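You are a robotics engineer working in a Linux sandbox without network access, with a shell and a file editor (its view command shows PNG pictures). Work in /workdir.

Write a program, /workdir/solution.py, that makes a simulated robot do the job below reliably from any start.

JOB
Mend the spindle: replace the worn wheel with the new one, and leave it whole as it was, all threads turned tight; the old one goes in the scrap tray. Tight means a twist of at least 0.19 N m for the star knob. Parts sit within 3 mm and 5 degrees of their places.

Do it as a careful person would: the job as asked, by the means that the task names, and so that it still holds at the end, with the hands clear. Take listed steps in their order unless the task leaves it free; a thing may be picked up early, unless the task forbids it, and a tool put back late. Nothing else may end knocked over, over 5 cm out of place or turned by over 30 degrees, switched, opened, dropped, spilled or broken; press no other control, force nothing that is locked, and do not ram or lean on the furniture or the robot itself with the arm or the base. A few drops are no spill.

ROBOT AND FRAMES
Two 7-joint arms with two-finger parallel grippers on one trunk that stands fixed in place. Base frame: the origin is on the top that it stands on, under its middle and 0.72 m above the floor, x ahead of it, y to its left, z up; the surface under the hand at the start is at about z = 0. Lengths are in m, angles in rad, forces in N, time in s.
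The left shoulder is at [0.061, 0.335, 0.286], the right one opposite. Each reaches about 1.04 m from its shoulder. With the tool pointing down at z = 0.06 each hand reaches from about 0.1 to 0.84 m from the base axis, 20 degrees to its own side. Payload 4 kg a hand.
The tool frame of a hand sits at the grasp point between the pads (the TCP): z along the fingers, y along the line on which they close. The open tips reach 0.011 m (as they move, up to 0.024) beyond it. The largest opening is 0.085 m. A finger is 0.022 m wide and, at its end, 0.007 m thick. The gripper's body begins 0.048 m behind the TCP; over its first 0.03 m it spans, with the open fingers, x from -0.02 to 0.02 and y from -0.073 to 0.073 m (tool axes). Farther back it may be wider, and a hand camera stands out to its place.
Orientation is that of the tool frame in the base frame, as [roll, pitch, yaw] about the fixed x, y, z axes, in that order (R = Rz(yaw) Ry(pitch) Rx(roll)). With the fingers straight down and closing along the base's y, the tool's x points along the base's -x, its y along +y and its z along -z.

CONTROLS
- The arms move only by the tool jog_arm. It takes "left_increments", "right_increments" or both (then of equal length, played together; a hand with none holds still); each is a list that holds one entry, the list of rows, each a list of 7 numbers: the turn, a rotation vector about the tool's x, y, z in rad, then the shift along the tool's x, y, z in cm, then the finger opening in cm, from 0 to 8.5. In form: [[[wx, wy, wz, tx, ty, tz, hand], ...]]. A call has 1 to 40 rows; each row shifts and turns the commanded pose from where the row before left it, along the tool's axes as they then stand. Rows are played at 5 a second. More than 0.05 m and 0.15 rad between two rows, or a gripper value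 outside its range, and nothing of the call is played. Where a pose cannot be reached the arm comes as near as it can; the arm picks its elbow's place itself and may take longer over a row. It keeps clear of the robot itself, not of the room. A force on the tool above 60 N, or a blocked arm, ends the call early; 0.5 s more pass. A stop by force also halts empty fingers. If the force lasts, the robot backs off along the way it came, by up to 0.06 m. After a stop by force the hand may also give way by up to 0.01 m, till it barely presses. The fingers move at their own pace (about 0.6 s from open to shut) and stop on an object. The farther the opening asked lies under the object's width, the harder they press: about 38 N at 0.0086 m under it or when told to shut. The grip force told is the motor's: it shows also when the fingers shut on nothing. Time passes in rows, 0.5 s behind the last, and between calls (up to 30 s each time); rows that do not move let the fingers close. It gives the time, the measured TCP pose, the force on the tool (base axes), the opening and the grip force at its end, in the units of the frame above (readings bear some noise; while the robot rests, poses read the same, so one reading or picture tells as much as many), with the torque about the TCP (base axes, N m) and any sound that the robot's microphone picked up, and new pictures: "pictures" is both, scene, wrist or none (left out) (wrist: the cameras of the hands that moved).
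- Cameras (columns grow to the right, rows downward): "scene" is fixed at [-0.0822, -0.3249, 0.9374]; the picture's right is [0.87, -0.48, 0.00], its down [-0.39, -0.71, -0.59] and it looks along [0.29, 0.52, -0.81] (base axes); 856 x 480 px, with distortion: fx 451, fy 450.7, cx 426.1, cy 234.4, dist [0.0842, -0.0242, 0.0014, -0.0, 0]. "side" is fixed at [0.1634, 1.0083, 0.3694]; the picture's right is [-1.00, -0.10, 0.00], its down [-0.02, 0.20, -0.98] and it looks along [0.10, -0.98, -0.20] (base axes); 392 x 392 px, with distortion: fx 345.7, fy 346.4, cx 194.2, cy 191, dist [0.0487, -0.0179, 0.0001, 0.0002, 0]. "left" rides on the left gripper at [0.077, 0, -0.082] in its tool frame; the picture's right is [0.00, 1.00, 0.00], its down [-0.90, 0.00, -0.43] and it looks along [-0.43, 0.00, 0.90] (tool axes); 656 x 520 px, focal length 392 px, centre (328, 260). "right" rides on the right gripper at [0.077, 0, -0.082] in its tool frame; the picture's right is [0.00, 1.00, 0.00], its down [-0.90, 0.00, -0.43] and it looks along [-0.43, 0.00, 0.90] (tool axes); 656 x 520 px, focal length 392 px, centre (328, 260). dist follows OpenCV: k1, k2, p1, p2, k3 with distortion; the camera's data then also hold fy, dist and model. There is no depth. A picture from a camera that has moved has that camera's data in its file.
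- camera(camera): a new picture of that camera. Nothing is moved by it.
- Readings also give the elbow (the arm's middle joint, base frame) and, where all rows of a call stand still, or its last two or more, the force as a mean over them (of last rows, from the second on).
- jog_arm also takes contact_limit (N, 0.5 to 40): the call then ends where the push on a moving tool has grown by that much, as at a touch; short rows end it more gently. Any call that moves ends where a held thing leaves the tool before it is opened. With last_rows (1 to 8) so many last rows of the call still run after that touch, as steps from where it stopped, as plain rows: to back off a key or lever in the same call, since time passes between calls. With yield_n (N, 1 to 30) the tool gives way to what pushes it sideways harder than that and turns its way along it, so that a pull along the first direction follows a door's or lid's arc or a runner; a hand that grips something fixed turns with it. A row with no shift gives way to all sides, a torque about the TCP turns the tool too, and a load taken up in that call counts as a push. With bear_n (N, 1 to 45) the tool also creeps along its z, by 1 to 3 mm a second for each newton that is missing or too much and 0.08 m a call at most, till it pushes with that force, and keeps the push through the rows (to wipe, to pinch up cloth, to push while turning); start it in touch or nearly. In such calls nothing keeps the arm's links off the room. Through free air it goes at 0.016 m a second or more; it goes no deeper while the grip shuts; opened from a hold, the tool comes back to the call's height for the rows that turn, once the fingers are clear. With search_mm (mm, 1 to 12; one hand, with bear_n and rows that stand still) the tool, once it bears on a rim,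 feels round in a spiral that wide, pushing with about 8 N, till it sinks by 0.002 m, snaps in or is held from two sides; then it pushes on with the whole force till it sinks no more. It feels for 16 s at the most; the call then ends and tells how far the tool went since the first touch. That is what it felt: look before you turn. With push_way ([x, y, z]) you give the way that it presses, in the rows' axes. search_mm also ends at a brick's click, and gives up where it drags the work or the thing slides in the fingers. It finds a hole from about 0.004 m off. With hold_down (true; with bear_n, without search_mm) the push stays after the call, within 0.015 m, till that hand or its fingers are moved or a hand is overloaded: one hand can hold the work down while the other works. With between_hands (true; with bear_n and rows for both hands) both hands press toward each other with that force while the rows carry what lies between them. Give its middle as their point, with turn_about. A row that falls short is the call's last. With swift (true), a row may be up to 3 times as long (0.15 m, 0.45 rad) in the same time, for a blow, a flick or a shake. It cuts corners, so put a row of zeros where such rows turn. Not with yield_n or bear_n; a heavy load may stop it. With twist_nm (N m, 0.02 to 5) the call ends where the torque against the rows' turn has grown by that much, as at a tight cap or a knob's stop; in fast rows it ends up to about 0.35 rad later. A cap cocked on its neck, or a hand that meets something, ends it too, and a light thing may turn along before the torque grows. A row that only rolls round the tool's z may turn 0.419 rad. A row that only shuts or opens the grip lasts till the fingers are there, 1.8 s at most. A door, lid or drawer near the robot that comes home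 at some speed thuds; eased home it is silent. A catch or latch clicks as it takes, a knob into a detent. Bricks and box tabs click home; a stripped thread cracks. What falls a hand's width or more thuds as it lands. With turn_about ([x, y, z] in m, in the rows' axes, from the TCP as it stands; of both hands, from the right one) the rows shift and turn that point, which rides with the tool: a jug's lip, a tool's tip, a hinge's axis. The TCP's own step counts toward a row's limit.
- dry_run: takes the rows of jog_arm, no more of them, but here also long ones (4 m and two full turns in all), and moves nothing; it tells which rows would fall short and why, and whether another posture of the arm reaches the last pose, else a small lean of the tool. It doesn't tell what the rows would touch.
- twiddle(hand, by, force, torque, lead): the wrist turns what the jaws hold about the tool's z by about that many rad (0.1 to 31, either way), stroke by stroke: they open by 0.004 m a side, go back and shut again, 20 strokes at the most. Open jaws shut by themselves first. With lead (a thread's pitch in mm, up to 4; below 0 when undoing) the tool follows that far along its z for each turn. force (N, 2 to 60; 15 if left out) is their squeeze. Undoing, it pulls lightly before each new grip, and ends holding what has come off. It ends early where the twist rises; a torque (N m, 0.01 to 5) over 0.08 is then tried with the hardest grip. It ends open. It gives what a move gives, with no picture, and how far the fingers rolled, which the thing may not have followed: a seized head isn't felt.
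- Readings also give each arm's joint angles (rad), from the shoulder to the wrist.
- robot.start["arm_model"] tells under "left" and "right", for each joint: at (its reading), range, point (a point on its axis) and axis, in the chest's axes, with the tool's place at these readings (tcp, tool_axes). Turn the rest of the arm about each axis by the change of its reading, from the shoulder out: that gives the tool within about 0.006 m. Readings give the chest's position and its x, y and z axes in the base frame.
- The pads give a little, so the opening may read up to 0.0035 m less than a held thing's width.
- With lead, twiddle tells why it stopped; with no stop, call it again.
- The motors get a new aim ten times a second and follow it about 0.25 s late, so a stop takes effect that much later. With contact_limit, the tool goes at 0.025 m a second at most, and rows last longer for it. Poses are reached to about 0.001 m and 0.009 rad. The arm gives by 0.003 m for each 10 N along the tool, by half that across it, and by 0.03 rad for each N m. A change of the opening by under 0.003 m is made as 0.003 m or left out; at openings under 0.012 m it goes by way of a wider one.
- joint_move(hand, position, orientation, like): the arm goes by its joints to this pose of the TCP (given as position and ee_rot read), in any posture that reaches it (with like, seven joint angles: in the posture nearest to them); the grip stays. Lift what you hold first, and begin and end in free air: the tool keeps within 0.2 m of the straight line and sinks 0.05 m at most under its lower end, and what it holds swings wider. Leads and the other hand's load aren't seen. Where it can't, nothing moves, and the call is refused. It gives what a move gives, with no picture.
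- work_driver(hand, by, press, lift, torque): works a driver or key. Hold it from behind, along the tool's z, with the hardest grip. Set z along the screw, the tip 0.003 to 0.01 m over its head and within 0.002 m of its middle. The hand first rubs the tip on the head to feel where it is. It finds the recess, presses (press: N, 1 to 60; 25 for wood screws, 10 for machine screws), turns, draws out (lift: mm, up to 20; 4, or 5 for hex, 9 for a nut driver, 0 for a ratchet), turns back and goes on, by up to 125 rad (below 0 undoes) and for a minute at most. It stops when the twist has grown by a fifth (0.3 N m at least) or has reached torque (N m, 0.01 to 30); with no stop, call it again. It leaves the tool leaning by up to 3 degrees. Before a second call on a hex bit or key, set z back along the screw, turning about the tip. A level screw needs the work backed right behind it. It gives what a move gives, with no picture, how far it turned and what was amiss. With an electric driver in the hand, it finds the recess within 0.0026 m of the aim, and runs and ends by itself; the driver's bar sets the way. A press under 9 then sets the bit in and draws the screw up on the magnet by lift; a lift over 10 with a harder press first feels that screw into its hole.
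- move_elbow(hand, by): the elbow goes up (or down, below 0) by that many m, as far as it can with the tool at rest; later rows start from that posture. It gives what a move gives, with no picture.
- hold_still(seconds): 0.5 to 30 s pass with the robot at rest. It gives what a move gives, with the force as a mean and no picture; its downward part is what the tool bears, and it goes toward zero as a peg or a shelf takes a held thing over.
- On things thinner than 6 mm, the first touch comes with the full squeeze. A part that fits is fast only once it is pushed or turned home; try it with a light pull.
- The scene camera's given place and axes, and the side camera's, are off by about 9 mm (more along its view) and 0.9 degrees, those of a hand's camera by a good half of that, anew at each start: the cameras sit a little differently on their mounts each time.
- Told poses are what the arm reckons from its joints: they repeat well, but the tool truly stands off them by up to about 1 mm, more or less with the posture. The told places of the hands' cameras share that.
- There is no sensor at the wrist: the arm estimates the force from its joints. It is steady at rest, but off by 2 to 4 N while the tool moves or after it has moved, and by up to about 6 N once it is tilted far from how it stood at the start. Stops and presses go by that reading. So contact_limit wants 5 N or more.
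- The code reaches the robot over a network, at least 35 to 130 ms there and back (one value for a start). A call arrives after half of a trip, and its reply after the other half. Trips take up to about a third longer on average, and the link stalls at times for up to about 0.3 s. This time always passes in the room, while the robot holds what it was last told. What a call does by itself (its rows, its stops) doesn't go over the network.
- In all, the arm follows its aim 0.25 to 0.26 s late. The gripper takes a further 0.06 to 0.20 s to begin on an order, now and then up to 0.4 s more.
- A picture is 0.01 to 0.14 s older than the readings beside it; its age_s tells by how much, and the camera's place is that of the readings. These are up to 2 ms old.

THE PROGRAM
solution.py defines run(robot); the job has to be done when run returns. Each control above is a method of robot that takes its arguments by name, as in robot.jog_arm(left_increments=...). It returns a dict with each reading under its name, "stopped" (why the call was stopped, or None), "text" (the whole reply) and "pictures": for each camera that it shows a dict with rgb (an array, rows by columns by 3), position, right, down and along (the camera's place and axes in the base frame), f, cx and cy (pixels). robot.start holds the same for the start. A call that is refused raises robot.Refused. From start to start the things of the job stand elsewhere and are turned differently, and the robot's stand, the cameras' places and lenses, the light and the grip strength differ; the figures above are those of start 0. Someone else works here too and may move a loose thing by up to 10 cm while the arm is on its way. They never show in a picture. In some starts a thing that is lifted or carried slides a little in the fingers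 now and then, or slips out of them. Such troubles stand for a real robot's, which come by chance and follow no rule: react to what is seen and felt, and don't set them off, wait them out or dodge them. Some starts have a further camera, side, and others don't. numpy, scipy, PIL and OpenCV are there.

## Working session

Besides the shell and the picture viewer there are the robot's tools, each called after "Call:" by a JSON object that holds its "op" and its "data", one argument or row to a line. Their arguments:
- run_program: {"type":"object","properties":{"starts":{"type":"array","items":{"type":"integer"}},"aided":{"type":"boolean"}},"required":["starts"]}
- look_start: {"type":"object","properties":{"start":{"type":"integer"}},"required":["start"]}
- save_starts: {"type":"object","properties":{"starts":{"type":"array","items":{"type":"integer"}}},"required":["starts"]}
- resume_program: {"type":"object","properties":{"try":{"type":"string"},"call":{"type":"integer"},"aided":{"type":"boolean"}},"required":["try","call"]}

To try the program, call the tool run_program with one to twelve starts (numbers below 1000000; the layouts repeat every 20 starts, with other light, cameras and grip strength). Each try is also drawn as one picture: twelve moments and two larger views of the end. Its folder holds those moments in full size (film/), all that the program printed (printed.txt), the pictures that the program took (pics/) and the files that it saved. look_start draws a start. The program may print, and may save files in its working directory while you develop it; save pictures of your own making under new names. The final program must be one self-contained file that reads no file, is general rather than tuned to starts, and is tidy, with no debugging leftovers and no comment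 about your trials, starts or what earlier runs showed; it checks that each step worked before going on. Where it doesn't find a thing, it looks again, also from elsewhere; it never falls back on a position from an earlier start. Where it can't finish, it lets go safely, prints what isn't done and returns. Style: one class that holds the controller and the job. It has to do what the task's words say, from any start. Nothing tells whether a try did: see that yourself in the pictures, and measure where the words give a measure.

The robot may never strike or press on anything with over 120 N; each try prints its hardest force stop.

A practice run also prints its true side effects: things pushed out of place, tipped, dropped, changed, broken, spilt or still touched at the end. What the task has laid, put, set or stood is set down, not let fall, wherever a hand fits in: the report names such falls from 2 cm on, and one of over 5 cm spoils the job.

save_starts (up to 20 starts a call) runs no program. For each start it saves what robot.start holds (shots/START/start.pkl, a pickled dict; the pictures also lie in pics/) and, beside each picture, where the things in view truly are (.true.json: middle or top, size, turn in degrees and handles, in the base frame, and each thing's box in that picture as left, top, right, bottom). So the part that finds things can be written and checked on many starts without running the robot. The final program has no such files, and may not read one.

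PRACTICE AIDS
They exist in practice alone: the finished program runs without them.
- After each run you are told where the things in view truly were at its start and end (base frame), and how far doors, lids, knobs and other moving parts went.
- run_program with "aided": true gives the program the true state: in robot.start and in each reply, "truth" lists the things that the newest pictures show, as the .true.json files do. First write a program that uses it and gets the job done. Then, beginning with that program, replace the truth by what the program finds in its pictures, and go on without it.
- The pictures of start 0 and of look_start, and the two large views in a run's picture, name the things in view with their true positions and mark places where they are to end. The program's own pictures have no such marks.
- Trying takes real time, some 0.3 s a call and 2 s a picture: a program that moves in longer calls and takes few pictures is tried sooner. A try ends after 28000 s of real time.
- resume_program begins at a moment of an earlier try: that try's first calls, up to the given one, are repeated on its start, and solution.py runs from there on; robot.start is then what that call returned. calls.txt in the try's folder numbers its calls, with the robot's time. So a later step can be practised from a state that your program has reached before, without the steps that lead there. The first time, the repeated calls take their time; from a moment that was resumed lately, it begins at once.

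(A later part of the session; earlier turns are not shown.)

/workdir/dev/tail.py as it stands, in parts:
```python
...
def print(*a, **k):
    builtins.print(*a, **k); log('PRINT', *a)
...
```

Call:
{"op": "run_program", "data": {
  "starts": [1000,1001,1002,1003,1004,1005,1006,1007,1008,1009]
}}

```text
start 1000: the program ran to its end; ended at 997 s after 529 calls; force stops 0; side effects: none; picture: runs/033_start1000/film.png
truly, at the start (base frame, m): spacer ring middle [0.193, 0.07, 0.024], turned -90.0 degrees; new wheel middle [0.154, 0.23, 0.018], turned 78.0 degrees; clamping flange middle [0.193, 0.07, 0.071], turned -90.0 degrees; star knob middle [0.193, 0.07, 0.091], turned -90.0 degrees; worn wheel middle [0.193, 0.07, 0.046], turned -90.0 degrees; scrap tray top [0.218, -0.15, 0.004], turned -90.0 degrees; leaflet middle [0.515, 0.014, 0.133], turned -94.0 degrees; scrap tray middle [0.218, -0.15, 0.013], turned -90.0 degrees
truly, at the end (base frame, m): spacer ring middle [0.193, 0.07, 0.024], turned -91.0 degrees; new wheel middle [0.193, 0.07, 0.046], turned -54.0 degrees; clamping flange middle [0.193, 0.071, 0.071], turned -93.0 degrees; star knob middle [0.193, 0.07, 0.091], turned 148.0 degrees; worn wheel middle [0.222, -0.149, 0.022], turned -121.0 degrees; scrap tray top [0.218, -0.15, 0.004], turned -90.0 degrees
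worn wheel: the right hand stopped on its way: stopped in row 6 (right hand): the held thing left the tool; the commanded pose is now the measured one
new wheel: the new wheel has left the fingers
The spindle is mended and the worn wheel is in the scrap tray.

start 1001: the program ran to its end; ended at 954 s after 504 calls; force stops 0; side effects: none; picture: runs/033_start1001/film.png
truly, at the start (base frame, m): spacer ring middle [0.228, -0.168, 0.024], turned -45.0 degrees; new wheel middle [0.117, -0.02, 0.018], turned 62.0 degrees; clamping flange middle [0.228, -0.168, 0.071], turned -45.0 degrees; star knob middle [0.228, -0.168, 0.091], turned -45.0 degrees; worn wheel middle [0.228, -0.168, 0.046], turned -45.0 degrees; scrap tray top [0.402, -0.305, 0.004], turned -45.0 degrees; leaflet middle [0.421, -0.048, 0.133], turned -39.0 degrees; scrap tray middle [0.402, -0.305, 0.013], turned -45.0 degrees
truly, at the end (base frame, m): spacer ring middle [0.229, -0.168, 0.024], turned -45.0 degrees; new wheel middle [0.229, -0.168, 0.046], turned 38.0 degrees; clamping flange middle [0.228, -0.168, 0.071], turned -83.0 degrees; star knob middle [0.228, -0.168, 0.091], turned -180.0 degrees; worn wheel middle [0.401, -0.3, 0.022], turned 22.0 degrees; scrap tray top [0.402, -0.305, 0.004], turned -45.0 degrees; leaflet middle [0.421, -0.048, 0.133], turned -39.0 degrees
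star knob: the left hand stopped on its way: stopped in row 9 (left hand): the held thing left the tool; the commanded pose is now the measured one
The spindle is mended and the worn wheel is in the scrap tray.

start 1002: the program ran to its end; ended at 945 s after 496 calls; force stops 0; side effects: none; picture: runs/033_start1002/film.png
truly, at the start (base frame, m): new wheel middle [0.155, 0.366, 0.018], turned -24.0 degrees; clamping flange middle [0.193, 0.07, 0.071], turned -90.0 degrees; star knob middle [0.193, 0.07, 0.091], turned -90.0 degrees; worn wheel middle [0.193, 0.07, 0.046], turned -90.0 degrees; scrap tray top [0.218, -0.15, 0.004], turned -90.0 degrees; leaflet middle [0.49, 0.023, 0.133], turned -77.0 degrees; scrap tray middle [0.218, -0.15, 0.013], turned -90.0 degrees
truly, at the end (base frame, m): spacer ring middle [0.193, 0.07, 0.024], turned -90.0 degrees; new wheel middle [0.193, 0.07, 0.046], turned -103.0 degrees; clamping flange middle [0.193, 0.07, 0.071], turned 20.0 degrees; star knob middle [0.193, 0.07, 0.091], turned 156.0 degrees; worn wheel middle [0.219, -0.149, 0.022], turned -81.0 degrees; scrap tray top [0.218, -0.15, 0.004], turned -90.0 degrees
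clamping flange: the clamping flange is not where it was
The spindle is mended and the worn wheel is in the scrap tray.

start 1003: the program ran to its end; ended at 771 s after 375 calls; force stops 0; side effects: none; picture: runs/033_start1003/film.png
truly, at the start (base frame, m): spacer ring middle [0.243, -0.03, 0.024], turned -90.0 degrees; new wheel middle [0.236, 0.179, 0.018], turned -80.0 degrees; clamping flange middle [0.243, -0.03, 0.071], turned -90.0 degrees; star knob middle [0.243, -0.03, 0.091], turned -90.0 degrees; worn wheel middle [0.243, -0.03, 0.046], turned -90.0 degrees; scrap tray top [0.268, -0.25, 0.004], turned -90.0 degrees; leaflet middle [0.536, 0.041, 0.133], turned -99.0 degrees; scrap tray middle [0.268, -0.25, 0.013], turned -90.0 degrees
truly, at the end (base frame, m): spacer ring middle [0.243, -0.03, 0.024], turned -90.0 degrees; new wheel middle [0.243, -0.031, 0.046], turned -119.0 degrees; clamping flange middle [0.243, -0.03, 0.071], turned -89.0 degrees; star knob middle [0.243, -0.03, 0.091], turned 152.0 degrees; worn wheel middle [0.271, -0.246, 0.022], turned -80.0 degrees; scrap tray top [0.268, -0.25, 0.004], turned -90.0 degrees
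The spindle is mended and the worn wheel is in the scrap tray.

start 1004: the program ran to its end; ended at 791 s after 383 calls; force stops 0; side effects: none; picture: runs/033_start1004/film.png
truly, at the start (base frame, m): new wheel middle [0.363, 0.034, 0.018], turned 88.0 degrees; clamping flange middle [0.243, 0.02, 0.071], turned -90.0 degrees; star knob middle [0.243, 0.02, 0.091], turned -90.0 degrees; worn wheel middle [0.243, 0.02, 0.046], turned -90.0 degrees; scrap tray top [0.268, -0.2, 0.004], turned -90.0 degrees; leaflet middle [0.572, 0.084, 0.133], turned -86.0 degrees; scrap tray middle [0.268, -0.2, 0.013], turned -90.0 degrees
truly, at the end (base frame, m): spacer ring middle [0.243, 0.02, 0.024], turned -90.0 degrees; new wheel middle [0.243, 0.019, 0.046], turned 72.0 degrees; clamping flange middle [0.243, 0.02, 0.071], turned -91.0 degrees; star knob middle [0.243, 0.02, 0.091], turned 158.0 degrees; worn wheel middle [0.269, -0.199, 0.022], turned -99.0 degrees; scrap tray top [0.268, -0.2, 0.004], turned -90.0 degrees
The spindle is mended and the worn wheel is in the scrap tray.

start 1005: the program ran to its end; ended at 728 s after 344 calls; force stops 0; side effects: none; picture: runs/033_start1005/film.png
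truly, at the start (base frame, m): spacer ring middle [0.243, -0.03, 0.024], turned -90.0 degrees; new wheel middle [0.276, 0.12, 0.018], turned -37.0 degrees; clamping flange middle [0.243, -0.03, 0.071], turned -90.0 degrees; star knob middle [0.243, -0.03, 0.091], turned -90.0 degrees; worn wheel middle [0.243, -0.03, 0.046], turned -90.0 degrees; scrap tray top [0.268, -0.25, 0.004], turned -90.0 degrees; leaflet middle [0.526, 0.054, 0.133], turned -82.0 degrees; scrap tray middle [0.268, -0.25, 0.013], turned -90.0 degrees
truly, at the end (base frame, m): spacer ring middle [0.243, -0.03, 0.024], turned -90.0 degrees; new wheel middle [0.243, -0.03, 0.046], turned -56.0 degrees; clamping flange middle [0.243, -0.03, 0.071], turned -107.0 degrees; star knob middle [0.243, -0.03, 0.091], turned 152.0 degrees; worn wheel middle [0.27, -0.248, 0.022], turned -79.0 degrees; scrap tray top [0.268, -0.25, 0.004], turned -90.0 degrees
The spindle is mended and the worn wheel is in the scrap tray.

start 1006: the program ran to its end; ended at 918 s after 477 calls; force stops 0; side effects: none; picture: runs/033_start1006/film.png
truly, at the start (base frame, m): spacer ring middle [0.243, -0.03, 0.024], turned -90.0 degrees; new wheel middle [0.22, 0.145, 0.018], turned 68.0 degrees; clamping flange middle [0.243, -0.03, 0.071], turned -90.0 degrees; star knob middle [0.243, -0.03, 0.091], turned -90.0 degrees; worn wheel middle [0.243, -0.03, 0.046], turned -90.0 degrees; scrap tray top [0.268, -0.25, 0.004], turned -90.0 degrees; leaflet middle [0.573, -0.053, 0.133], turned -89.0 degrees; scrap tray middle [0.268, -0.25, 0.013], turned -90.0 degrees
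truly, at the end (base frame, m): spacer ring middle [0.243, -0.03, 0.024], turned -90.0 degrees; new wheel middle [0.243, -0.03, 0.046], turned 34.0 degrees; clamping flange middle [0.243, -0.03, 0.071], turned -80.0 degrees; star knob middle [0.243, -0.03, 0.091], turned 152.0 degrees; worn wheel middle [0.269, -0.245, 0.022], turned -97.0 degrees; scrap tray top [0.268, -0.25, 0.004], turned -90.0 degrees
clamping flange: the clamping flange is not where it was
The spindle is mended and the worn wheel is in the scrap tray.

start 1007: the program ran to its end; ended at 994 s after 507 calls; force stops 0; side effects: none; picture: runs/033_start1007/film.png
truly, at the start (base frame, m): spacer ring middle [0.243, 0.02, 0.024], turned -90.0 degrees; new wheel middle [0.297, 0.22, 0.018], turned 35.0 degrees; clamping flange middle [0.243, 0.02, 0.071], turned -90.0 degrees; star knob middle [0.243, 0.02, 0.091], turned -90.0 degrees; worn wheel middle [0.243, 0.02, 0.046], turned -90.0 degrees; scrap tray top [0.268, -0.2, 0.004], turned -90.0 degrees; leaflet middle [0.535, 0.059, 0.133], turned -94.0 degrees; scrap tray middle [0.268, -0.2, 0.013], turned -90.0 degrees
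truly, at the end (base frame, m): spacer ring middle [0.243, 0.02, 0.024], turned -90.0 degrees; new wheel middle [0.243, 0.02, 0.046], turned 30.0 degrees; clamping flange middle [0.243, 0.02, 0.071], turned -90.0 degrees; star knob middle [0.243, 0.02, 0.091], turned 146.0 degrees; worn wheel middle [0.267, -0.197, 0.022], turned -162.0 degrees; scrap tray top [0.268, -0.2, 0.004], turned -90.0 degrees
new wheel: the new wheel is not where it was
The spindle is mended and the worn wheel is in the scrap tray.

start 1008: the program ran to its end; ended at 902 s after 472 calls; force stops 0; side effects: none; picture: runs/033_start1008/film.png
truly, at the start (base frame, m): spacer ring middle [0.243, 0.02, 0.024], turned -90.0 degrees; new wheel middle [0.221, 0.171, 0.018], turned 52.0 degrees; clamping flange middle [0.243, 0.02, 0.071], turned -90.0 degrees; star knob middle [0.243, 0.02, 0.091], turned -90.0 degrees; worn wheel middle [0.243, 0.02, 0.046], turned -90.0 degrees; scrap tray top [0.268, -0.2, 0.004], turned -90.0 degrees; leaflet middle [0.519, -0.071, 0.133], turned -107.0 degrees; scrap tray middle [0.268, -0.2, 0.013], turned -90.0 degrees
truly, at the end (base frame, m): spacer ring middle [0.243, 0.02, 0.024], turned -91.0 degrees; new wheel middle [0.243, 0.021, 0.046], turned 42.0 degrees; clamping flange middle [0.243, 0.02, 0.071], turned -93.0 degrees; star knob middle [0.243, 0.02, 0.091], turned 150.0 degrees; worn wheel middle [0.265, -0.198, 0.022], turned -134.0 degrees; scrap tray top [0.268, -0.2, 0.004], turned -90.0 degrees
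clamping flange: the clamping flange has left the fingers
The spindle is mended and the worn wheel is in the scrap tray.

start 1009: the program ran to its end; ended at 804 s after 428 calls; force stops 0; side effects: none; picture: runs/033_start1009/film.png
truly, at the start (base frame, m): new wheel middle [0.158, -0.028, 0.018], turned 72.0 degrees; clamping flange middle [0.243, 0.02, 0.071], turned -90.0 degrees; star knob middle [0.243, 0.02, 0.091], turned -90.0 degrees; worn wheel middle [0.243, 0.02, 0.046], turned -90.0 degrees; scrap tray top [0.268, -0.2, 0.004], turned -90.0 degrees; leaflet middle [0.509, -0.068, 0.133], turned -103.0 degrees; scrap tray middle [0.268, -0.2, 0.013], turned -90.0 degrees
truly, at the end (base frame, m): spacer ring middle [0.243, 0.02, 0.024], turned -90.0 degrees; new wheel middle [0.243, 0.02, 0.046], turned 121.0 degrees; clamping flange middle [0.243, 0.02, 0.071], turned -107.0 degrees; star knob middle [0.243, 0.02, 0.091], turned 161.0 degrees; worn wheel middle [0.269, -0.198, 0.022], turned -97.0 degrees; scrap tray top [0.268, -0.2, 0.004], turned -90.0 degrees
worn wheel: the left hand stopped on its way: stopped in row 6 (left hand): the held thing left the tool; the commanded pose is now the measured one
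The spindle is mended and the worn wheel is in the scrap tray.
```

View /workdir/runs/033_start1000/film.png

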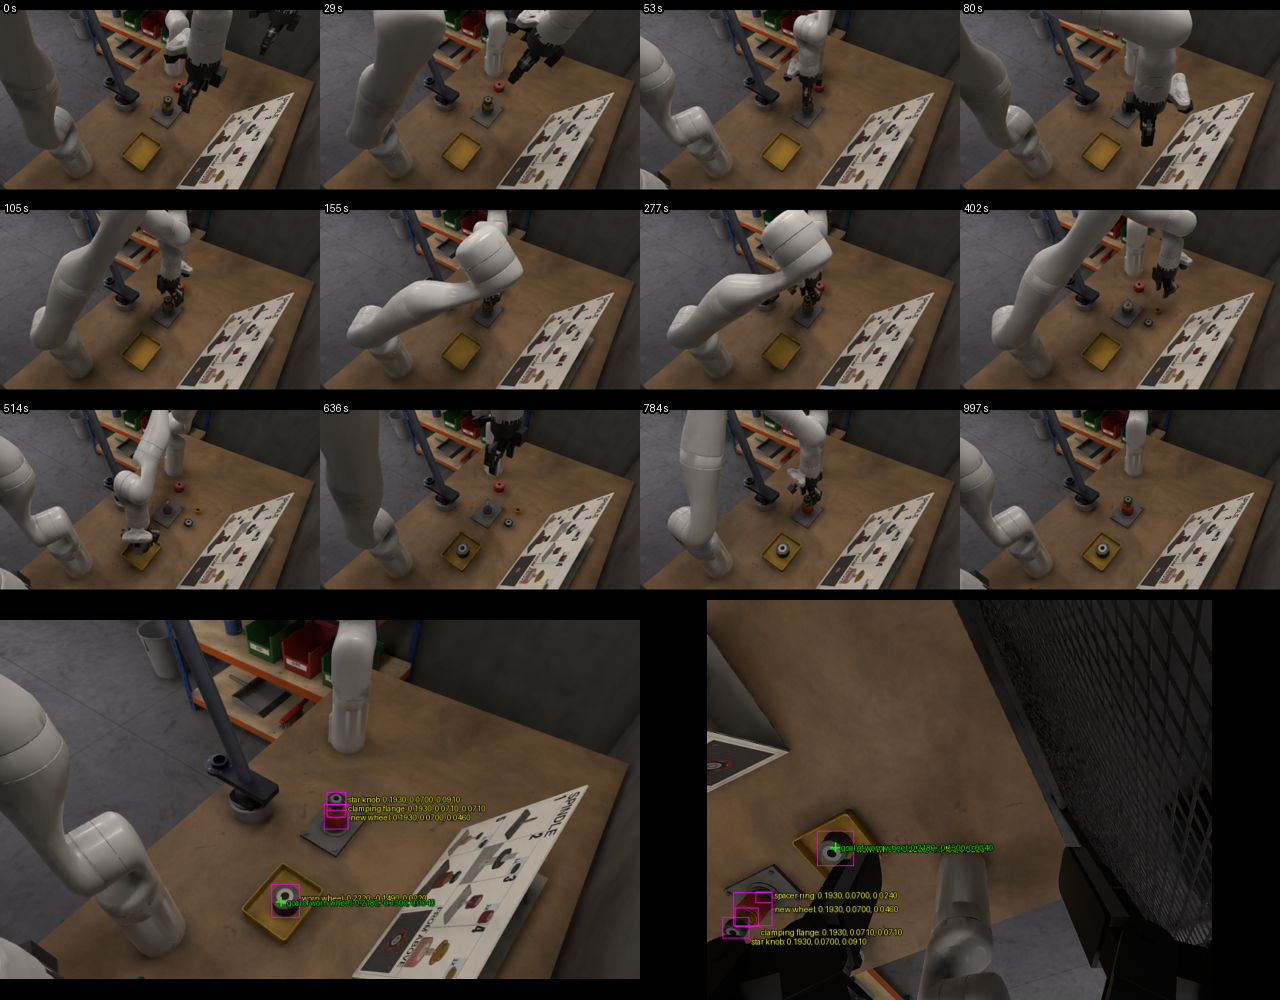

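```bash
cd /workdir; ls runs/033_start1000 runs/033_start1000/film; tail -30 runs/033_start1000/calls.txt | cut -c1-220; cat runs/033_start1000/printed.txt | cut -c1-200
```

```text
runs/033_start1000:
calls.txt
film
film.png
pics
printed.txt
solution.py

runs/033_start1000/film:
00_0s.png
01_29s.png
02_53s.png
03_80s.png
04_105s.png
05_155s.png
06_277s.png
07_402s.png
08_514s.png
09_636s.png
10_784s.png
11_997s.png
500 928.3 s twiddle
501 928.3 s camera
502 929.7 s jog_arm
503 930.5 s jog_arm
504 931.4 s jog_arm
505 932.2 s jog_arm
506 971.6 s twiddle
507 971.7 s camera
508 973.1 s jog_arm
509 973.8 s jog_arm
510 974.6 s jog_arm
511 975.4 s jog_arm
512 978.5 s jog_arm
513 979.4 s jog_arm
514 980.2 s jog_arm
515 981.0 s jog_arm
516 982.3 s jog_arm
517 983.1 s jog_arm
518 983.9 s jog_arm
519 985.3 s jog_arm
520 985.3 s dry_run
521 987.5 s jog_arm
522 987.6 s dry_run
523 989.2 s jog_arm
524 989.2 s camera
525 990.5 s jog_arm
526 990.6 s dry_run
527 993.4 s jog_arm
528 995.4 s jog_arm
529 996.7 s jog_arm
worn wheel: the right hand stopped on its way: stopped in row 6 (right hand): the held thing left the tool; the commanded pose is now the measured one
new wheel: the new wheel has left the fingers
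The spindle is mended and the worn wheel is in the scrap tray.
```

```bash
cd /workdir; for s in 110 114 119; do echo == $s; grep -n "twid" runs/032_start$s/log.txt | tail -3 | sed -e 's/q=.*er=/er=/' | cut -c1-420; grep -A16 ">tighten" runs/032_start$s/log.txt | tail -17 | sed -e 's/q=.*//' | cut -c1-140; grep "^END" runs/032_start$s/log.txt | grep -o "'star knob': ([^)]*)[^)]*)"; grep -m1 TRUE runs/032_start$s/log.txt | grep -o "'star knob': ([^)]*)[^)]*)"; done; grep -il "crack" runs/*/log.txt | wc -l
```

```text
== 110
1599:  #464 t=890 twid l p=[0.1931 0.0704 0.1158] w=0.0598 F=[2.4, -1.2, -1.3] Tz=0.04 er=0.36 ['fingers rolled: 6.283', 'strokes: 3']
1605:  #470 t=926 twid l p=[0.1932 0.0698 0.1139] w=0.0587 F=[2.4, 0.1, -0.1] Tz=0.06 er=0.36 ['fingers rolled: 6.283', 'strokes: 3']
1611:  #476 t=970 twid l p=[0.1934 0.0699 0.1124] w=0.0587 F=[0.8, -0.9, 1.5] Tz=-0.12 er=0.41 ['fingers rolled: 4.904', 'strokes: 4', 'stopped: the twist at the wrist rose to the torque asked for']
>tighten
  #482 t=976 jog_ l p=[0.1929 0.0703 0.112 ] w=0.0616 F=[1.7, -0.5, 0.0] Tz=-0.06 
  #483 t=978 jog_ l p=[0.1935 0.0709 0.1118] w=0.0616 F=[1.1, -1.0, 0.2] Tz=0.0 
  #484 t=978 jog_ l p=[0.1936 0.0708 0.1119] w=0.0616 F=[2.6, -0.5, 1.0] Tz=-0.01 
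  #485 t=979 jog_ l p=[0.193  0.0702 0.1108] w=0.0616 F=[2.8, -0.4, -0.2] Tz=0.08 
  #486 t=980 jog_ l p=[0.1933 0.0702 0.1116] w=0.0616 F=[1.3, -0.6, -0.9] Tz=0.08 
  #487 t=981 jog_ l p=[0.1933 0.0704 0.1116] w=0.0616 F=[1.1, -0.4, -0.8] Tz=0.07 
  #488 t=982 jog_ l p=[0.1932 0.0702 0.1118] w=0.0403 F=[0.5, -1.4, -0.2] Tz=0.04 
  #489 t=983 jog_ l p=[0.1938 0.0699 0.1117] w=0.0403 F=[-1.1, -3.5, 2.4] Tz=0.18 
  #490 t=984 jog_ l p=[0.1937 0.0699 0.112 ] w=0.04 F=[0.5, -3.8, 2.3] Tz=0.23 
  #491 t=984 jog_ l p=[0.1937 0.0699 0.112 ] w=0.04 F=[0.7, -4.4, 1.4] Tz=0.43 
  #492 t=985 jog_ l p=[0.1937 0.0699 0.112 ] w=0.0396 F=[0.6, -3.6, 2.4] Tz=0.58 
  #493 t=987 jog_ l p=[0.1936 0.0703 0.1116] w=0.0616 F=[2.4, 0.2, 0.4] Tz=-0.13 
<tighten = True
  #495 t=989 jog_ l p=[0.193  0.0708 0.1505] w=0.0616 F=[2.0, -0.7, 0.2] Tz=-0.12 
<put_on_spindle = True
  #497 t=990 jog_ l p=[0.1934 0.0703 0.1494] w=0.0616 F=[2.4, -0.8, 0.4] Tz=-0.04 
'star knob': (array([0.193, 0.07 , 0.091]), 0, 157.0)
'star knob': (array([0.193, 0.07 , 0.091]), 0, -90.0)
== 114
1614:  #478 t=889 twid l p=[0.1931 0.0199 0.1146] w=0.0601 F=[0.4, 0.4, 0.3] Tz=0.05 er=0.31 ['fingers rolled: 6.283', 'strokes: 3']
1617:  #481 t=922 twid l p=[0.193  0.0199 0.113 ] w=0.0601 F=[0.0, 1.3, 0.9] Tz=0.19 er=0.31 ['fingers rolled: 6.283', 'strokes: 3']
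1619:  #483 t=948 twid l p=[0.1933 0.0199 0.113 ] w=0.0601 F=[-0.2, 1.0, 0.7] Tz=0.14 er=0.33 ['fingers rolled: 2.007', 'strokes: 3', 'stopped: the twist at the wrist rose to the torque asked for']
>tighten
  #489 t=954 jog_ l p=[0.1933 0.0207 0.1122] w=0.0628 F=[-1.0, -0.2, 0.2] Tz=0.21 
  #490 t=957 jog_ l p=[0.1932 0.0205 0.1124] w=0.0628 F=[-1.0, 0.9, 0.6] Tz=0.24 
  #491 t=957 jog_ l p=[0.1933 0.0201 0.1116] w=0.0628 F=[-0.1, 1.3, 1.0] Tz=0.09 
  #492 t=958 jog_ l p=[0.1931 0.0201 0.1125] w=0.0628 F=[-0.1, 1.1, -0.1] Tz=0.12 
  #493 t=959 jog_ l p=[0.193  0.0201 0.1124] w=0.0628 F=[0.0, 1.0, 0.0] Tz=0.15 
  #494 t=960 jog_ l p=[0.193  0.02   0.1125] w=0.0628 F=[-0.3, 0.8, 0.7] Tz=0.26 
  #495 t=961 jog_ l p=[0.1928 0.0198 0.1125] w=0.041 F=[-1.4, -0.4, 0.7] Tz=0.11 
  #496 t=962 jog_ l p=[0.1928 0.0198 0.1124] w=0.041 F=[-0.5, -0.3, 0.8] Tz=0.52 
  #497 t=962 jog_ l p=[0.1929 0.0197 0.1124] w=0.041 F=[0.7, -0.2, -0.7] Tz=0.33 
  #498 t=963 jog_ l p=[0.1928 0.0198 0.1124] w=0.041 F=[-1.9, -0.1, 0.5] Tz=0.44 
  #499 t=964 jog_ l p=[0.1928 0.0198 0.1125] w=0.0406 F=[0.0, 0.2, 0.0] Tz=0.28 
  #500 t=965 jog_ l p=[0.1929 0.0197 0.1125] w=0.0402 F=[-0.6, 0.5, 0.9] Tz=0.32 
  #501 t=966 jog_ l p=[0.193  0.0196 0.1125] w=0.0402 F=[0.6, -0.6, 1.3] Tz=0.45 
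  #502 t=966 jog_ l p=[0.1932 0.0195 0.1125] w=0.0398 F=[-0.1, -0.8, 0.2] Tz=0.79 
  #503 t=968 jog_ l p=[0.1925 0.0201 0.1126] w=0.062 F=[0.1, 0.3, 0.2] Tz=0.1 
<tighten = True
'star knob': (array([0.193, 0.02 , 0.091]), 0, -33.0)
'star knob': (array([0.193, 0.02 , 0.091]), 0, -90.0)
== 119
3122:  #833 t=1208 twid l p=[ 0.193  -0.0299  0.1155] w=0.0589 F=[-0.8, 0.5, -0.2] Tz=0.17 er=0.38 ['fingers rolled: 6.283', 'strokes: 3']
3128:  #839 t=1244 twid l p=[ 0.1932 -0.0298  0.1141] w=0.0589 F=[-0.2, 0.3, -0.2] Tz=-0.25 er=0.38 ['fingers rolled: 6.283', 'strokes: 3']
3134:  #845 t=1288 twid l p=[ 0.1934 -0.0297  0.1123] w=0.0589 F=[-0.2, 0.0, -0.4] Tz=-0.25 er=0.40 ['fingers rolled: 4.835', 'strokes: 4', 'stopped: the twist at the wrist rose to the torque asked for']
>tighten
  #851 t=1294 jog_ l p=[ 0.1927 -0.0302  0.1116] w=0.0619 F=[0.4, 0.2, -1.8] Tz=-0.07 
  #852 t=1296 jog_ l p=[ 0.193  -0.0301  0.1116] w=0.0619 F=[-0.2, 1.0, -0.8] Tz=-0.22 
  #853 t=1296 jog_ l p=[ 0.1935 -0.0306  0.1117] w=0.0619 F=[-0.9, 0.6, -0.7] Tz=-0.08 
  #854 t=1297 jog_ l p=[ 0.192  -0.0303  0.1121] w=0.0619 F=[-1.2, 1.2, -1.2] Tz=-0.05 
  #855 t=1298 jog_ l p=[ 0.193  -0.0296  0.1118] w=0.0619 F=[-1.4, 1.0, -0.9] Tz=-0.18 
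  #856 t=1299 jog_ l p=[ 0.1925 -0.0305  0.1122] w=0.0619 F=[-0.9, 0.5, -1.3] Tz=-0.19 
  #857 t=1300 jog_ l p=[ 0.1929 -0.0298  0.1124] w=0.04 F=[0.4, 2.7, -0.6] Tz=-0.25 
  #858 t=1301 jog_ l p=[ 0.1929 -0.0298  0.1124] w=0.04 F=[0.6, 2.8, -0.8] Tz=0.08 
  #859 t=1302 jog_ l p=[ 0.1927 -0.0296  0.1124] w=0.0396 F=[0.5, 2.6, -0.6] Tz=0.18 
  #860 t=1303 jog_ l p=[ 0.1924 -0.0293  0.1124] w=0.0396 F=[-0.1, 2.5, 0.0] Tz=0.47 
  #861 t=1304 jog_ l p=[ 0.1925 -0.0306  0.1124] w=0.0616 F=[-1.0, 0.5, -0.4] Tz=-0.16 
<tighten = True
  #863 t=1306 jog_ l p=[ 0.1923 -0.0302  0.1502] w=0.0616 F=[-2.2, -0.3, -0.8] Tz=-0.09 
<put_on_spindle = True
  #865 t=1308 jog_ l p=[ 0.1931 -0.0308  0.1499] w=0.0616 F=[-0.9, 0.8, 0.4] Tz=-0.07 
<height_on_spindle star knob = 0.0003173602150089577
'star knob': (array([ 0.193, -0.03 ,  0.091]), 0, 155.0)
'star knob': (array([ 0.193, -0.03 ,  0.091]), 0, -90.0)
0
```

```bash
cd /workdir; ls runs/033_start1003/pics | head -20; python3 - <<'E'
import json
print(open('shots/0/pics/000_scene.true.json').read()[:1800] if __import__('os').path.exists('shots/0/pics/000_scene.true.json') else __import__('os').listdir('shots/0/pics'))
E
```

```text
000_left.json
000_left.png
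000_right.json
000_right.png
000_scene.json
000_scene.png
000_side.json
000_side.png
015_right.json
015_right.png
019_right.json
019_right.png
029_right.json
029_right.png
034_right.json
034_right.png
039_right.json
039_right.png
046_right.json
046_right.png
{"time_s": 0.0, "things": [{"name": "spacer ring", "centre": [0.193, 0.07, 0.024], "size": [0.042, 0.042, 0.008], "yaw": -90.0, "tilt": 0, "foot_top_z": [0.02, 0.028]}, {"name": "new wheel", "centre": [0.154, 0.23, 0.018], "size": [0.054, 0.054, 0.036], "yaw": 78.0, "tilt": 0, "foot_top_z": [0.0, 0.036], "box": [394, 240, 416, 266]}, {"name": "clamping flange", "centre": [0.193, 0.07, 0.071], "size": [0.042, 0.042, 0.013], "yaw": -90.0, "tilt": 0, "foot_top_z": [0.064, 0.077], "box": [445, 284, 464, 296]}, {"name": "star knob", "centre": [0.193, 0.07, 0.091], "size": [0.041, 0.041, 0.026], "yaw": -90.0, "tilt": 0, "foot_top_z": [0.078, 0.104], "box": [446, 271, 464, 289]}, {"name": "worn wheel", "centre": [0.193, 0.07, 0.046], "size": [0.054, 0.054, 0.036], "yaw": -90.0, "tilt": 0, "foot_top_z": [0.028, 0.064], "box": [441, 280, 467, 306]}, {"name": "scrap tray", "top": [0.218, -0.15, 0.004], "size": [0.12, 0.1], "yaw": -90.0}, {"name": "leaflet", "centre": [0.515, 0.013, 0.133], "size": [0.42, 0.193, 0.265], "yaw": -94.0, "tilt": 0, "foot_top_z": [0.0, 0.265], "box": [501, 114, 677, 336]}, {"name": "scrap tray", "centre": [0.218, -0.15, 0.013], "size": [0.13, 0.11, 0.025], "yaw": -90.0, "tilt": 0, "foot_top_z": [0.0, 0.025], "box": [481, 338, 556, 423]}]}
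```

```bash
cd /workdir; for d in runs/02[2-9]_start* runs/03[0-2]_start*; do [ -f $d/log.txt ] || continue; s=$(grep -m1 TRUE $d/log.txt | grep -o "'star knob': ([^)]*)[^)]*)" | sed 's/.*, //; s/)//'); e=$(grep "^END" $d/log.txt | grep -o "'star knob': ([^)]*)[^)]*)" | sed 's/.*, //; s/)//'); h=$(grep "height_on_spindle star" $d/log.txt | tail -1 | sed 's/.*= //' | cut -c1-8); tw=$(grep twid $d/log.txt | tail -1 | grep -o "fingers rolled.*" | cut -c1-90); n=$(grep -c ">tighten" $d/log.txt); echo "${d#runs/} $s -> $e  d=$(python3 -c "print(round((${e:-0}-(${s:-0}))%360-360))") h=$h nt=$n $tw"; done
```

```text
022_start41 -45.0 ->   d=-315 h=0.010230 nt=0 fingers rolled: -0.995', 'strokes: 1']
022_start44 -90.0 ->   d=-270 h=0.010729 nt=0 fingers rolled: -0.995', 'strokes: 1']
022_start45 -90.0 ->   d=-270 h=0.010176 nt=0 fingers rolled: -0.995', 'strokes: 1']
022_start46 -90.0 ->   d=-270 h=0.009504 nt=0 fingers rolled: -6.283', 'strokes: 3']
022_start47 -90.0 ->   d=-270 h=0.008078 nt=0 fingers rolled: -6.283', 'strokes: 3', 'stopped: it has come off its thread and is still h
022_start48 -90.0 ->   d=-270 h=0.008518 nt=0 fingers rolled: -6.039', 'strokes: 3', 'stopped: it has come off its thread and is still h
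022_start50 -90.0 ->   d=-270 h=0.009565 nt=0 fingers rolled: -5.986', 'strokes: 3']
022_start51 -90.0 ->   d=-270 h=0.010398 nt=0 fingers rolled: -1.065', 'strokes: 2']
023_start20 -90.0 -> 164.0  d=-106 h=7.065067 nt=1 fingers rolled: 4.869', 'strokes: 4', 'stopped: the twist at the wrist rose to the torque 
023_start41 -45.0 -> 154.0  d=-161 h=-3.16043 nt=1 fingers rolled: 4.869', 'strokes: 4', 'stopped: the twist at the wrist rose to the torque 
023_start47 -90.0 -> 148.0  d=-122 h=-5.37817 nt=1 fingers rolled: 4.869', 'strokes: 4', 'stopped: the twist at the wrist rose to the torque 
024_start41 -45.0 ->   d=-315 h= nt=0 
024_start47 -90.0 ->   d=-270 h= nt=0 
025_start54 -90.0 ->   d=-270 h=0.010302 nt=0 fingers rolled: -0.995', 'strokes: 1']
025_start55 -90.0 ->   d=-270 h=0.010564 nt=0 fingers rolled: -1.553', 'strokes: 2']
025_start56 -90.0 ->   d=-270 h=0.010293 nt=0 fingers rolled: -0.995', 'strokes: 1']
026_start54 -90.0 ->   d=-270 h=0.010312 nt=0 fingers rolled: -5.201', 'strokes: 3']
026_start55 -90.0 ->   d=-270 h=0.011056 nt=0 fingers rolled: -0.995', 'strokes: 2']
026_start57 -90.0 ->   d=-270 h=0.011293 nt=0 fingers rolled: -0.995', 'strokes: 2']
028_start10 -90.0 -> 133.0  d=-137 h=-0.00017 nt=1 fingers rolled: 4.904', 'strokes: 4', 'stopped: the twist at the wrist rose to the torque 
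028_start11 -90.0 -> -164.0  d=-74 h=-0.00025 nt=1 fingers rolled: 4.852', 'strokes: 4', 'stopped: the twist at the wrist rose to the torque 
028_start14 -90.0 -> 166.0  d=-104 h=-0.00055 nt=1 fingers rolled: 4.869', 'strokes: 4', 'stopped: the twist at the wrist rose to the torque 
028_start6 -90.0 -> -170.0  d=-80 h=0.000102 nt=1 fingers rolled: 4.835', 'strokes: 4', 'stopped: the twist at the wrist rose to the torque 
028_start7 -90.0 -> -134.0  d=-44 h=-3.51197 nt=1 fingers rolled: 4.869', 'strokes: 4', 'stopped: the twist at the wrist rose to the torque 
028_start8 -90.0 -> -143.0  d=-53 h=0.000206 nt=1 fingers rolled: 4.869', 'strokes: 4', 'stopped: the twist at the wrist rose to the torque 
029_start16 -90.0 ->   d=-270 h=0.011104 nt=0 fingers rolled: -0.995', 'strokes: 1']
029_start17 -90.0 ->   d=-270 h=0.008415 nt=0 fingers rolled: -6.283', 'strokes: 3', 'stopped: it has come off its thread and is still h
029_start54 -90.0 ->   d=-270 h=0.010376 nt=0 fingers rolled: -0.995', 'strokes: 1']
029_start55 -90.0 ->   d=-270 h=0.009487 nt=0 fingers rolled: -2.548', 'strokes: 3', 'stopped: it has come off its thread and is still h
030_start21 -45.0 -> 143.0  d=-172 h=0.010171 nt=0 fingers rolled: -5.637', 'strokes: 3']
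030_start22 -90.0 -> -50.0  d=-320 h=-0.00010 nt=1 fingers rolled: 4.922', 'strokes: 4', 'stopped: the twist at the wrist rose to the torque 
030_start23 -90.0 -> -20.0  d=-290 h=-0.00042 nt=1 fingers rolled: 4.852', 'strokes: 4', 'stopped: the twist at the wrist rose to the torque 
030_start26 -90.0 -> 9.0  d=-261 h=-9.10442 nt=1 fingers rolled: 4.835', 'strokes: 4', 'stopped: the twist at the wrist rose to the torque 
030_start30 -90.0 -> -17.0  d=-287 h=-0.00022 nt=1 fingers rolled: 4.904', 'strokes: 4', 'stopped: the twist at the wrist rose to the torque 
030_start39 -90.0 -> 136.0  d=-134 h=-0.00010 nt=1 fingers rolled: 4.835', 'strokes: 4', 'stopped: the twist at the wrist rose to the torque 
031_start100 -90.0 -> -121.0  d=-31 h=0.000324 nt=1 fingers rolled: 4.869', 'strokes: 4', 'stopped: the twist at the wrist rose to the torque 
031_start101 -45.0 -> 125.0  d=-190 h=0.000211 nt=1 fingers rolled: 4.869', 'strokes: 4', 'stopped: the twist at the wrist rose to the torque 
031_start102 -90.0 -> -27.0  d=-297 h=-0.00020 nt=1 fingers rolled: 5.219', 'strokes: 4', 'stopped: the twist at the wrist rose to the torque 
031_start103 -90.0 -> -37.0  d=-307 h=-6.27106 nt=1 fingers rolled: 4.835', 'strokes: 4', 'stopped: the twist at the wrist rose to the torque 
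031_start104 -90.0 -> 151.0  d=-119 h=-0.00010 nt=1 fingers rolled: 4.852', 'strokes: 4', 'stopped: the twist at the wrist rose to the torque 
031_start105 -90.0 -> 158.0  d=-112 h=-0.00018 nt=1 fingers rolled: 4.835', 'strokes: 4', 'stopped: the twist at the wrist rose to the torque 
031_start106 -90.0 -> 152.0  d=-118 h=-0.00022 nt=1 fingers rolled: 5.236', 'strokes: 4', 'stopped: the twist at the wrist rose to the torque 
031_start107 -90.0 -> 149.0  d=-121 h=-1.50840 nt=1 fingers rolled: 4.869', 'strokes: 4', 'stopped: the twist at the wrist rose to the torque 
031_start108 -90.0 -> 139.0  d=-131 h=-6.88822 nt=1 fingers rolled: 4.869', 'strokes: 4', 'stopped: the twist at the wrist rose to the torque 
031_start109 -90.0 -> 153.0  d=-117 h=-0.00012 nt=1 fingers rolled: 4.835', 'strokes: 4', 'stopped: the twist at the wrist rose to the torque 
032_start103 -90.0 -> -78.0  d=-348 h=0.000305 nt=1 fingers rolled: 4.835', 'strokes: 4', 'stopped: the twist at the wrist rose to the torque 
032_start109 -90.0 -> 152.0  d=-118 h=0.000245 nt=1 fingers rolled: 4.835', 'strokes: 4', 'stopped: the twist at the wrist rose to the torque 
032_start110 -90.0 -> 157.0  d=-113 h=-0.00044 nt=1 fingers rolled: 4.904', 'strokes: 4', 'stopped: the twist at the wrist rose to the torque 
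032_start111 -90.0 -> 144.0  d=-126 h=-0.00011 nt=1 fingers rolled: 4.835', 'strokes: 4', 'stopped: the twist at the wrist rose to the torque 
032_start112 -90.0 -> 150.0  d=-120 h=0.000204 nt=1 fingers rolled: 4.835', 'strokes: 4', 'stopped: the twist at the wrist rose to the torque 
032_start113 -90.0 -> 75.0  d=-195 h=-0.00046 nt=1 fingers rolled: 4.835', 'strokes: 4', 'stopped: the twist at the wrist rose to the torque 
032_start114 -90.0 -> -33.0  d=-303 h=0.000459 nt=1 fingers rolled: 2.007', 'strokes: 3', 'stopped: the twist at the wrist rose to the torque 
032_start115 -90.0 -> 154.0  d=-116 h=0.000414 nt=1 fingers rolled: 4.835', 'strokes: 4', 'stopped: the twist at the wrist rose to the torque 
032_start116 -90.0 -> 150.0  d=-120 h=-0.00015 nt=1 fingers rolled: 4.835', 'strokes: 4', 'stopped: the twist at the wrist rose to the torque 
032_start117 -90.0 -> 146.0  d=-124 h=0.000307 nt=1 fingers rolled: 4.852', 'strokes: 4', 'stopped: the twist at the wrist rose to the torque 
032_start118 -90.0 -> 144.0  d=-126 h=-0.00039 nt=1 fingers rolled: 4.852', 'strokes: 4', 'stopped: the twist at the wrist rose to the torque 
032_start119 -90.0 -> 155.0  d=-115 h=0.000317 nt=1 fingers rolled: 4.835', 'strokes: 4', 'stopped: the twist at the wrist rose to the torque 
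```

```bash
cd /workdir; grep -n "" runs/032_start114/log.txt | sed -n '1575,1660p' | sed -e 's/q=.*er=/er=/' | cut -c1-210
```

```text
1575:  #440 t=710 jog_ l p=[0.3014 0.0205 0.0341] w=0.062 F=[0.5, 0.3, 1.3] Tz=0.04 er=0.39 
1576:  #441 t=711 jog_ l p=[0.302  0.02   0.0341] w=0.062 F=[-0.6, 0.5, 0.7] Tz=0.16 er=0.39 
1577:  #442 t=712 jog_ l p=[0.3019 0.02   0.0339] w=0.062 F=[-0.5, 0.5, 0.8] Tz=0.15 er=0.39 
1578:  #443 t=713 jog_ l p=[0.3007 0.0201 0.0341] w=0.062 F=[1.2, -0.3, 0.9] Tz=0.0 er=0.39 
1579:  #444 t=714 jog_ l p=[0.3007 0.02   0.0343] w=0.0402 F=[0.6, -0.5, 1.5] Tz=0.0 er=0.39 
1580:>note_grip
1581:HELD star knob [ 0.5  0.2 34.2] 0.0 true (array([ 1. ,  0.4, 34.3]), 1)
1582:  #447 t=717 jog_ l p=[0.3008 0.0195 0.0799] w=0.0402 F=[-0.1, 0.9, -0.5] Tz=-0.04 er=0.36 inhand=[ 1.1 -0.6 20.9] tilt=1 
1583:>put_on_spindle
1584:  #449 t=719 jog_ l p=[0.1935 0.0215 0.1439] w=0.0402 F=[0.8, -0.3, 0.7] Tz=0.04 er=0.32 inhand=[ 1.4  0.1 20.9] tilt=1 
1585:<note_slide = -0.0008615617668163295
1586:HELD star knob [ 0.5  0.2 33.3] 0.0 true (array([ 1.3,  0.1, 33.9]), 1)
1587:  #451 t=720 jog_ l p=[0.1929 0.0204 0.1308] w=0.0402 F=[-0.8, -0.2, 0.4] Tz=0.21 er=0.33 inhand=[ 1.4  0.3 20.8] tilt=1 
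1588:  #452 t=721 jog_ l p=[0.1929 0.0204 0.1305] w=0.0402 F=[-0.3, -1.0, -0.4] Tz=0.34 er=0.33 inhand=[ 1.8 -0.4 20.5] tilt=1 
1589:  #453 t=722 jog_ l p=[0.1926 0.0206 0.1301] w=0.0402 F=[-0.8, 0.2, 0.6] Tz=0.23 er=0.33 inhand=[ 1.5  0.4 21.1] tilt=1 
1590:  #454 t=722 jog_ l p=[0.1934 0.0209 0.13  ] w=0.0402 F=[-0.6, -0.1, 0.3] Tz=0.03 er=0.33 inhand=[ 1.1 -0.2 21. ] tilt=1 
1591:  #455 t=724 jog_ l p=[0.1925 0.0211 0.1236] w=0.0398 F=[-0.3, 1.4, -0.1] Tz=0.26 er=0.33 inhand=[ 1.3 -0.  20.6] tilt=0 ["stopped in row 3 (left hand): the force on the tool changed by as much as was aske
1592:  #456 t=746 twid l p=[0.193  0.0205 0.1211] w=0.0601 F=[0.5, 0.6, 1.6] Tz=0.24 er=0.31 ['fingers rolled: 6.283', 'strokes: 3']
1593:<height_on_spindle star knob = 0.009618152645360506
1594:  #458 t=748 jog_ l p=[0.1929 0.02   0.1212] w=0.0628 F=[0.0, -0.7, 1.8] Tz=0.07 er=0.30 
1595:  #459 t=749 jog_ l p=[0.1926 0.0198 0.1221] w=0.0628 F=[-0.1, 0.1, 0.4] Tz=0.19 er=0.31 
1596:  #460 t=749 jog_ l p=[0.1927 0.0196 0.1212] w=0.0628 F=[0.2, 0.2, 1.5] Tz=0.18 er=0.30 
1597:  #461 t=750 jog_ l p=[0.1927 0.0196 0.1216] w=0.0628 F=[0.4, 1.4, 1.3] Tz=0.13 er=0.30 
1598:  #462 t=782 twid l p=[0.1929 0.0201 0.1199] w=0.0601 F=[0.2, 0.9, 1.3] Tz=0.12 er=0.31 ['fingers rolled: 6.283', 'strokes: 3']
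1599:<height_on_spindle star knob = 0.00795127319062544
1600:  #464 t=784 jog_ l p=[0.193  0.0201 0.1198] w=0.0628 F=[0.6, 0.6, -0.1] Tz=0.05 er=0.30 
1601:  #465 t=784 jog_ l p=[0.1929 0.0201 0.1198] w=0.0628 F=[1.6, 0.5, -0.7] Tz=0.07 er=0.31 
1602:  #466 t=817 twid l p=[0.1931 0.0204 0.1178] w=0.0601 F=[-0.2, -0.2, 1.1] Tz=0.16 er=0.30 ['fingers rolled: 6.283', 'strokes: 3']
1603:<height_on_spindle star knob = 0.006117525827483122
1604:  #468 t=818 jog_ l p=[0.1931 0.0207 0.1182] w=0.0628 F=[0.1, 0.2, 1.0] Tz=0.13 er=0.31 
1605:  #469 t=819 jog_ l p=[0.1931 0.0206 0.1182] w=0.0628 F=[0.1, 0.2, 1.1] Tz=0.13 er=0.31 
1606:  #470 t=820 jog_ l p=[0.1921 0.0198 0.1182] w=0.0628 F=[0.1, 0.8, 0.0] Tz=0.2 er=0.30 
1607:  #471 t=820 jog_ l p=[0.1929 0.0204 0.118 ] w=0.0628 F=[-0.2, 0.4, 1.0] Tz=0.14 er=0.30 
1608:  #472 t=853 twid l p=[0.1929 0.0198 0.116 ] w=0.0601 F=[0.7, 0.5, 0.7] Tz=0.1 er=0.31 ['fingers rolled: 6.283', 'strokes: 3']
1609:<height_on_spindle star knob = 0.00439289145445855
1610:  #474 t=854 jog_ l p=[0.193  0.0199 0.116 ] w=0.0628 F=[1.4, 0.6, 1.3] Tz=0.17 er=0.31 
1611:  #475 t=855 jog_ l p=[0.193  0.0198 0.116 ] w=0.0628 F=[1.4, 0.6, 1.3] Tz=0.17 er=0.31 
1612:  #476 t=856 jog_ l p=[0.193  0.0198 0.116 ] w=0.0628 F=[1.3, 0.5, 1.2] Tz=0.16 er=0.31 
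1613:  #477 t=856 jog_ l p=[0.193  0.0202 0.1165] w=0.0628 F=[0.3, 1.7, 1.2] Tz=-0.07 er=0.31 
1614:  #478 t=889 twid l p=[0.1931 0.0199 0.1146] w=0.0601 F=[0.4, 0.4, 0.3] Tz=0.05 er=0.31 ['fingers rolled: 6.283', 'strokes: 3']
1615:<height_on_spindle star knob = 0.0025134940019819058
1616:  #480 t=890 jog_ l p=[0.1931 0.0199 0.1145] w=0.0628 F=[0.2, 0.9, 1.2] Tz=0.17 er=0.31 
1617:  #481 t=922 twid l p=[0.193  0.0199 0.113 ] w=0.0601 F=[0.0, 1.3, 0.9] Tz=0.19 er=0.31 ['fingers rolled: 6.283', 'strokes: 3']
1618:<height_on_spindle star knob = 0.0009380387884991154
1619:  #483 t=948 twid l p=[0.1933 0.0199 0.113 ] w=0.0601 F=[-0.2, 1.0, 0.7] Tz=0.14 er=0.33 ['fingers rolled: 2.007', 'strokes: 3', 'stopped: the twist at the wrist rose to the torque asked for']
1620:<height_on_spindle star knob = 0.00020713871494772162
1621:  #485 t=950 jog_ l p=[0.1929 0.0201 0.1127] w=0.0628 F=[0.1, 0.3, 1.4] Tz=-0.06 er=0.33 
1622:  #486 t=951 jog_ l p=[0.1929 0.02   0.1127] w=0.0628 F=[0.1, 0.3, 1.4] Tz=-0.06 er=0.33 
1623:  #487 t=952 jog_ l p=[0.1929 0.02   0.1127] w=0.0628 F=[0.2, 0.4, 1.5] Tz=-0.06 er=0.33 
1624:  #488 t=952 jog_ l p=[0.193  0.02   0.1127] w=0.0628 F=[0.2, 0.3, 1.4] Tz=-0.06 er=0.33 
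1625:>tighten
1626:  #489 t=954 jog_ l p=[0.1933 0.0207 0.1122] w=0.0628 F=[-1.0, -0.2, 0.2] Tz=0.21 er=0.34 
1627:  #490 t=957 jog_ l p=[0.1932 0.0205 0.1124] w=0.0628 F=[-1.0, 0.9, 0.6] Tz=0.24 er=0.35 
1628:  #491 t=957 jog_ l p=[0.1933 0.0201 0.1116] w=0.0628 F=[-0.1, 1.3, 1.0] Tz=0.09 er=0.35 
1629:  #492 t=958 jog_ l p=[0.1931 0.0201 0.1125] w=0.0628 F=[-0.1, 1.1, -0.1] Tz=0.12 er=0.35 
1630:  #493 t=959 jog_ l p=[0.193  0.0201 0.1124] w=0.0628 F=[0.0, 1.0, 0.0] Tz=0.15 er=0.35 
1631:  #494 t=960 jog_ l p=[0.193  0.02   0.1125] w=0.0628 F=[-0.3, 0.8, 0.7] Tz=0.26 er=0.35 
1632:  #495 t=961 jog_ l p=[0.1928 0.0198 0.1125] w=0.041 F=[-1.4, -0.4, 0.7] Tz=0.11 er=0.35 
1633:  #496 t=962 jog_ l p=[0.1928 0.0198 0.1124] w=0.041 F=[-0.5, -0.3, 0.8] Tz=0.52 er=0.35 
1634:  #497 t=962 jog_ l p=[0.1929 0.0197 0.1124] w=0.041 F=[0.7, -0.2, -0.7] Tz=0.33 er=0.35 
1635:  #498 t=963 jog_ l p=[0.1928 0.0198 0.1124] w=0.041 F=[-1.9, -0.1, 0.5] Tz=0.44 er=0.35 
1636:  #499 t=964 jog_ l p=[0.1928 0.0198 0.1125] w=0.0406 F=[0.0, 0.2, 0.0] Tz=0.28 er=0.35 
1637:  #500 t=965 jog_ l p=[0.1929 0.0197 0.1125] w=0.0402 F=[-0.6, 0.5, 0.9] Tz=0.32 er=0.35 
1638:  #501 t=966 jog_ l p=[0.193  0.0196 0.1125] w=0.0402 F=[0.6, -0.6, 1.3] Tz=0.45 er=0.35 
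1639:  #502 t=966 jog_ l p=[0.1932 0.0195 0.1125] w=0.0398 F=[-0.1, -0.8, 0.2] Tz=0.79 er=0.35 
1640:  #503 t=968 jog_ l p=[0.1925 0.0201 0.1126] w=0.062 F=[0.1, 0.3, 0.2] Tz=0.1 er=0.35 
1641:<tighten = True
1642:  #505 t=970 jog_ l p=[0.1923 0.0195 0.1501] w=0.062 F=[0.2, 0.2, -0.1] Tz=0.13 er=0.32 
1643:<put_on_spindle = True
1644:  #507 t=971 jog_ l p=[0.1933 0.0205 0.1502] w=0.062 F=[-0.7, 0.0, 0.3] Tz=0.02 er=0.31 
1645:<height_on_spindle star knob = 0.00045922126179516465
1646:<is_at star knob = True
1647:PRINT The spindle is mended and the worn wheel is in the scrap tray.
1648:>back_off
1649:  #509 t=972 jog_ l p=[0.1932 0.0204 0.1501] w=0.0741 F=[-0.5, 0.0, 0.2] Tz=0.03 er=0.31 
1650:  #511 t=975 jog_ l p=[0.3529 0.2154 0.304 ] w=0.0741 F=[-0.3, -0.8, -0.1] Tz=0.07 er=0.22 
1651:  #512 t=977 jog_ l p=[0.3603 0.3638 0.3989] w=0.0741 F=[0.1, 0.5, 0.2] Tz=0.2 er=0.21 
1652:END t 977.2 calls 512 {'spacer ring': (array([0.193, 0.02 , 0.024]), 0, -90.0), 'new wheel': (array([0.193, 0.02 , 0.046]), 0, -77.0), 'clamping flange': (array([0.193, 0.02 , 0.071]), 0, -90.0), 'star kno
```

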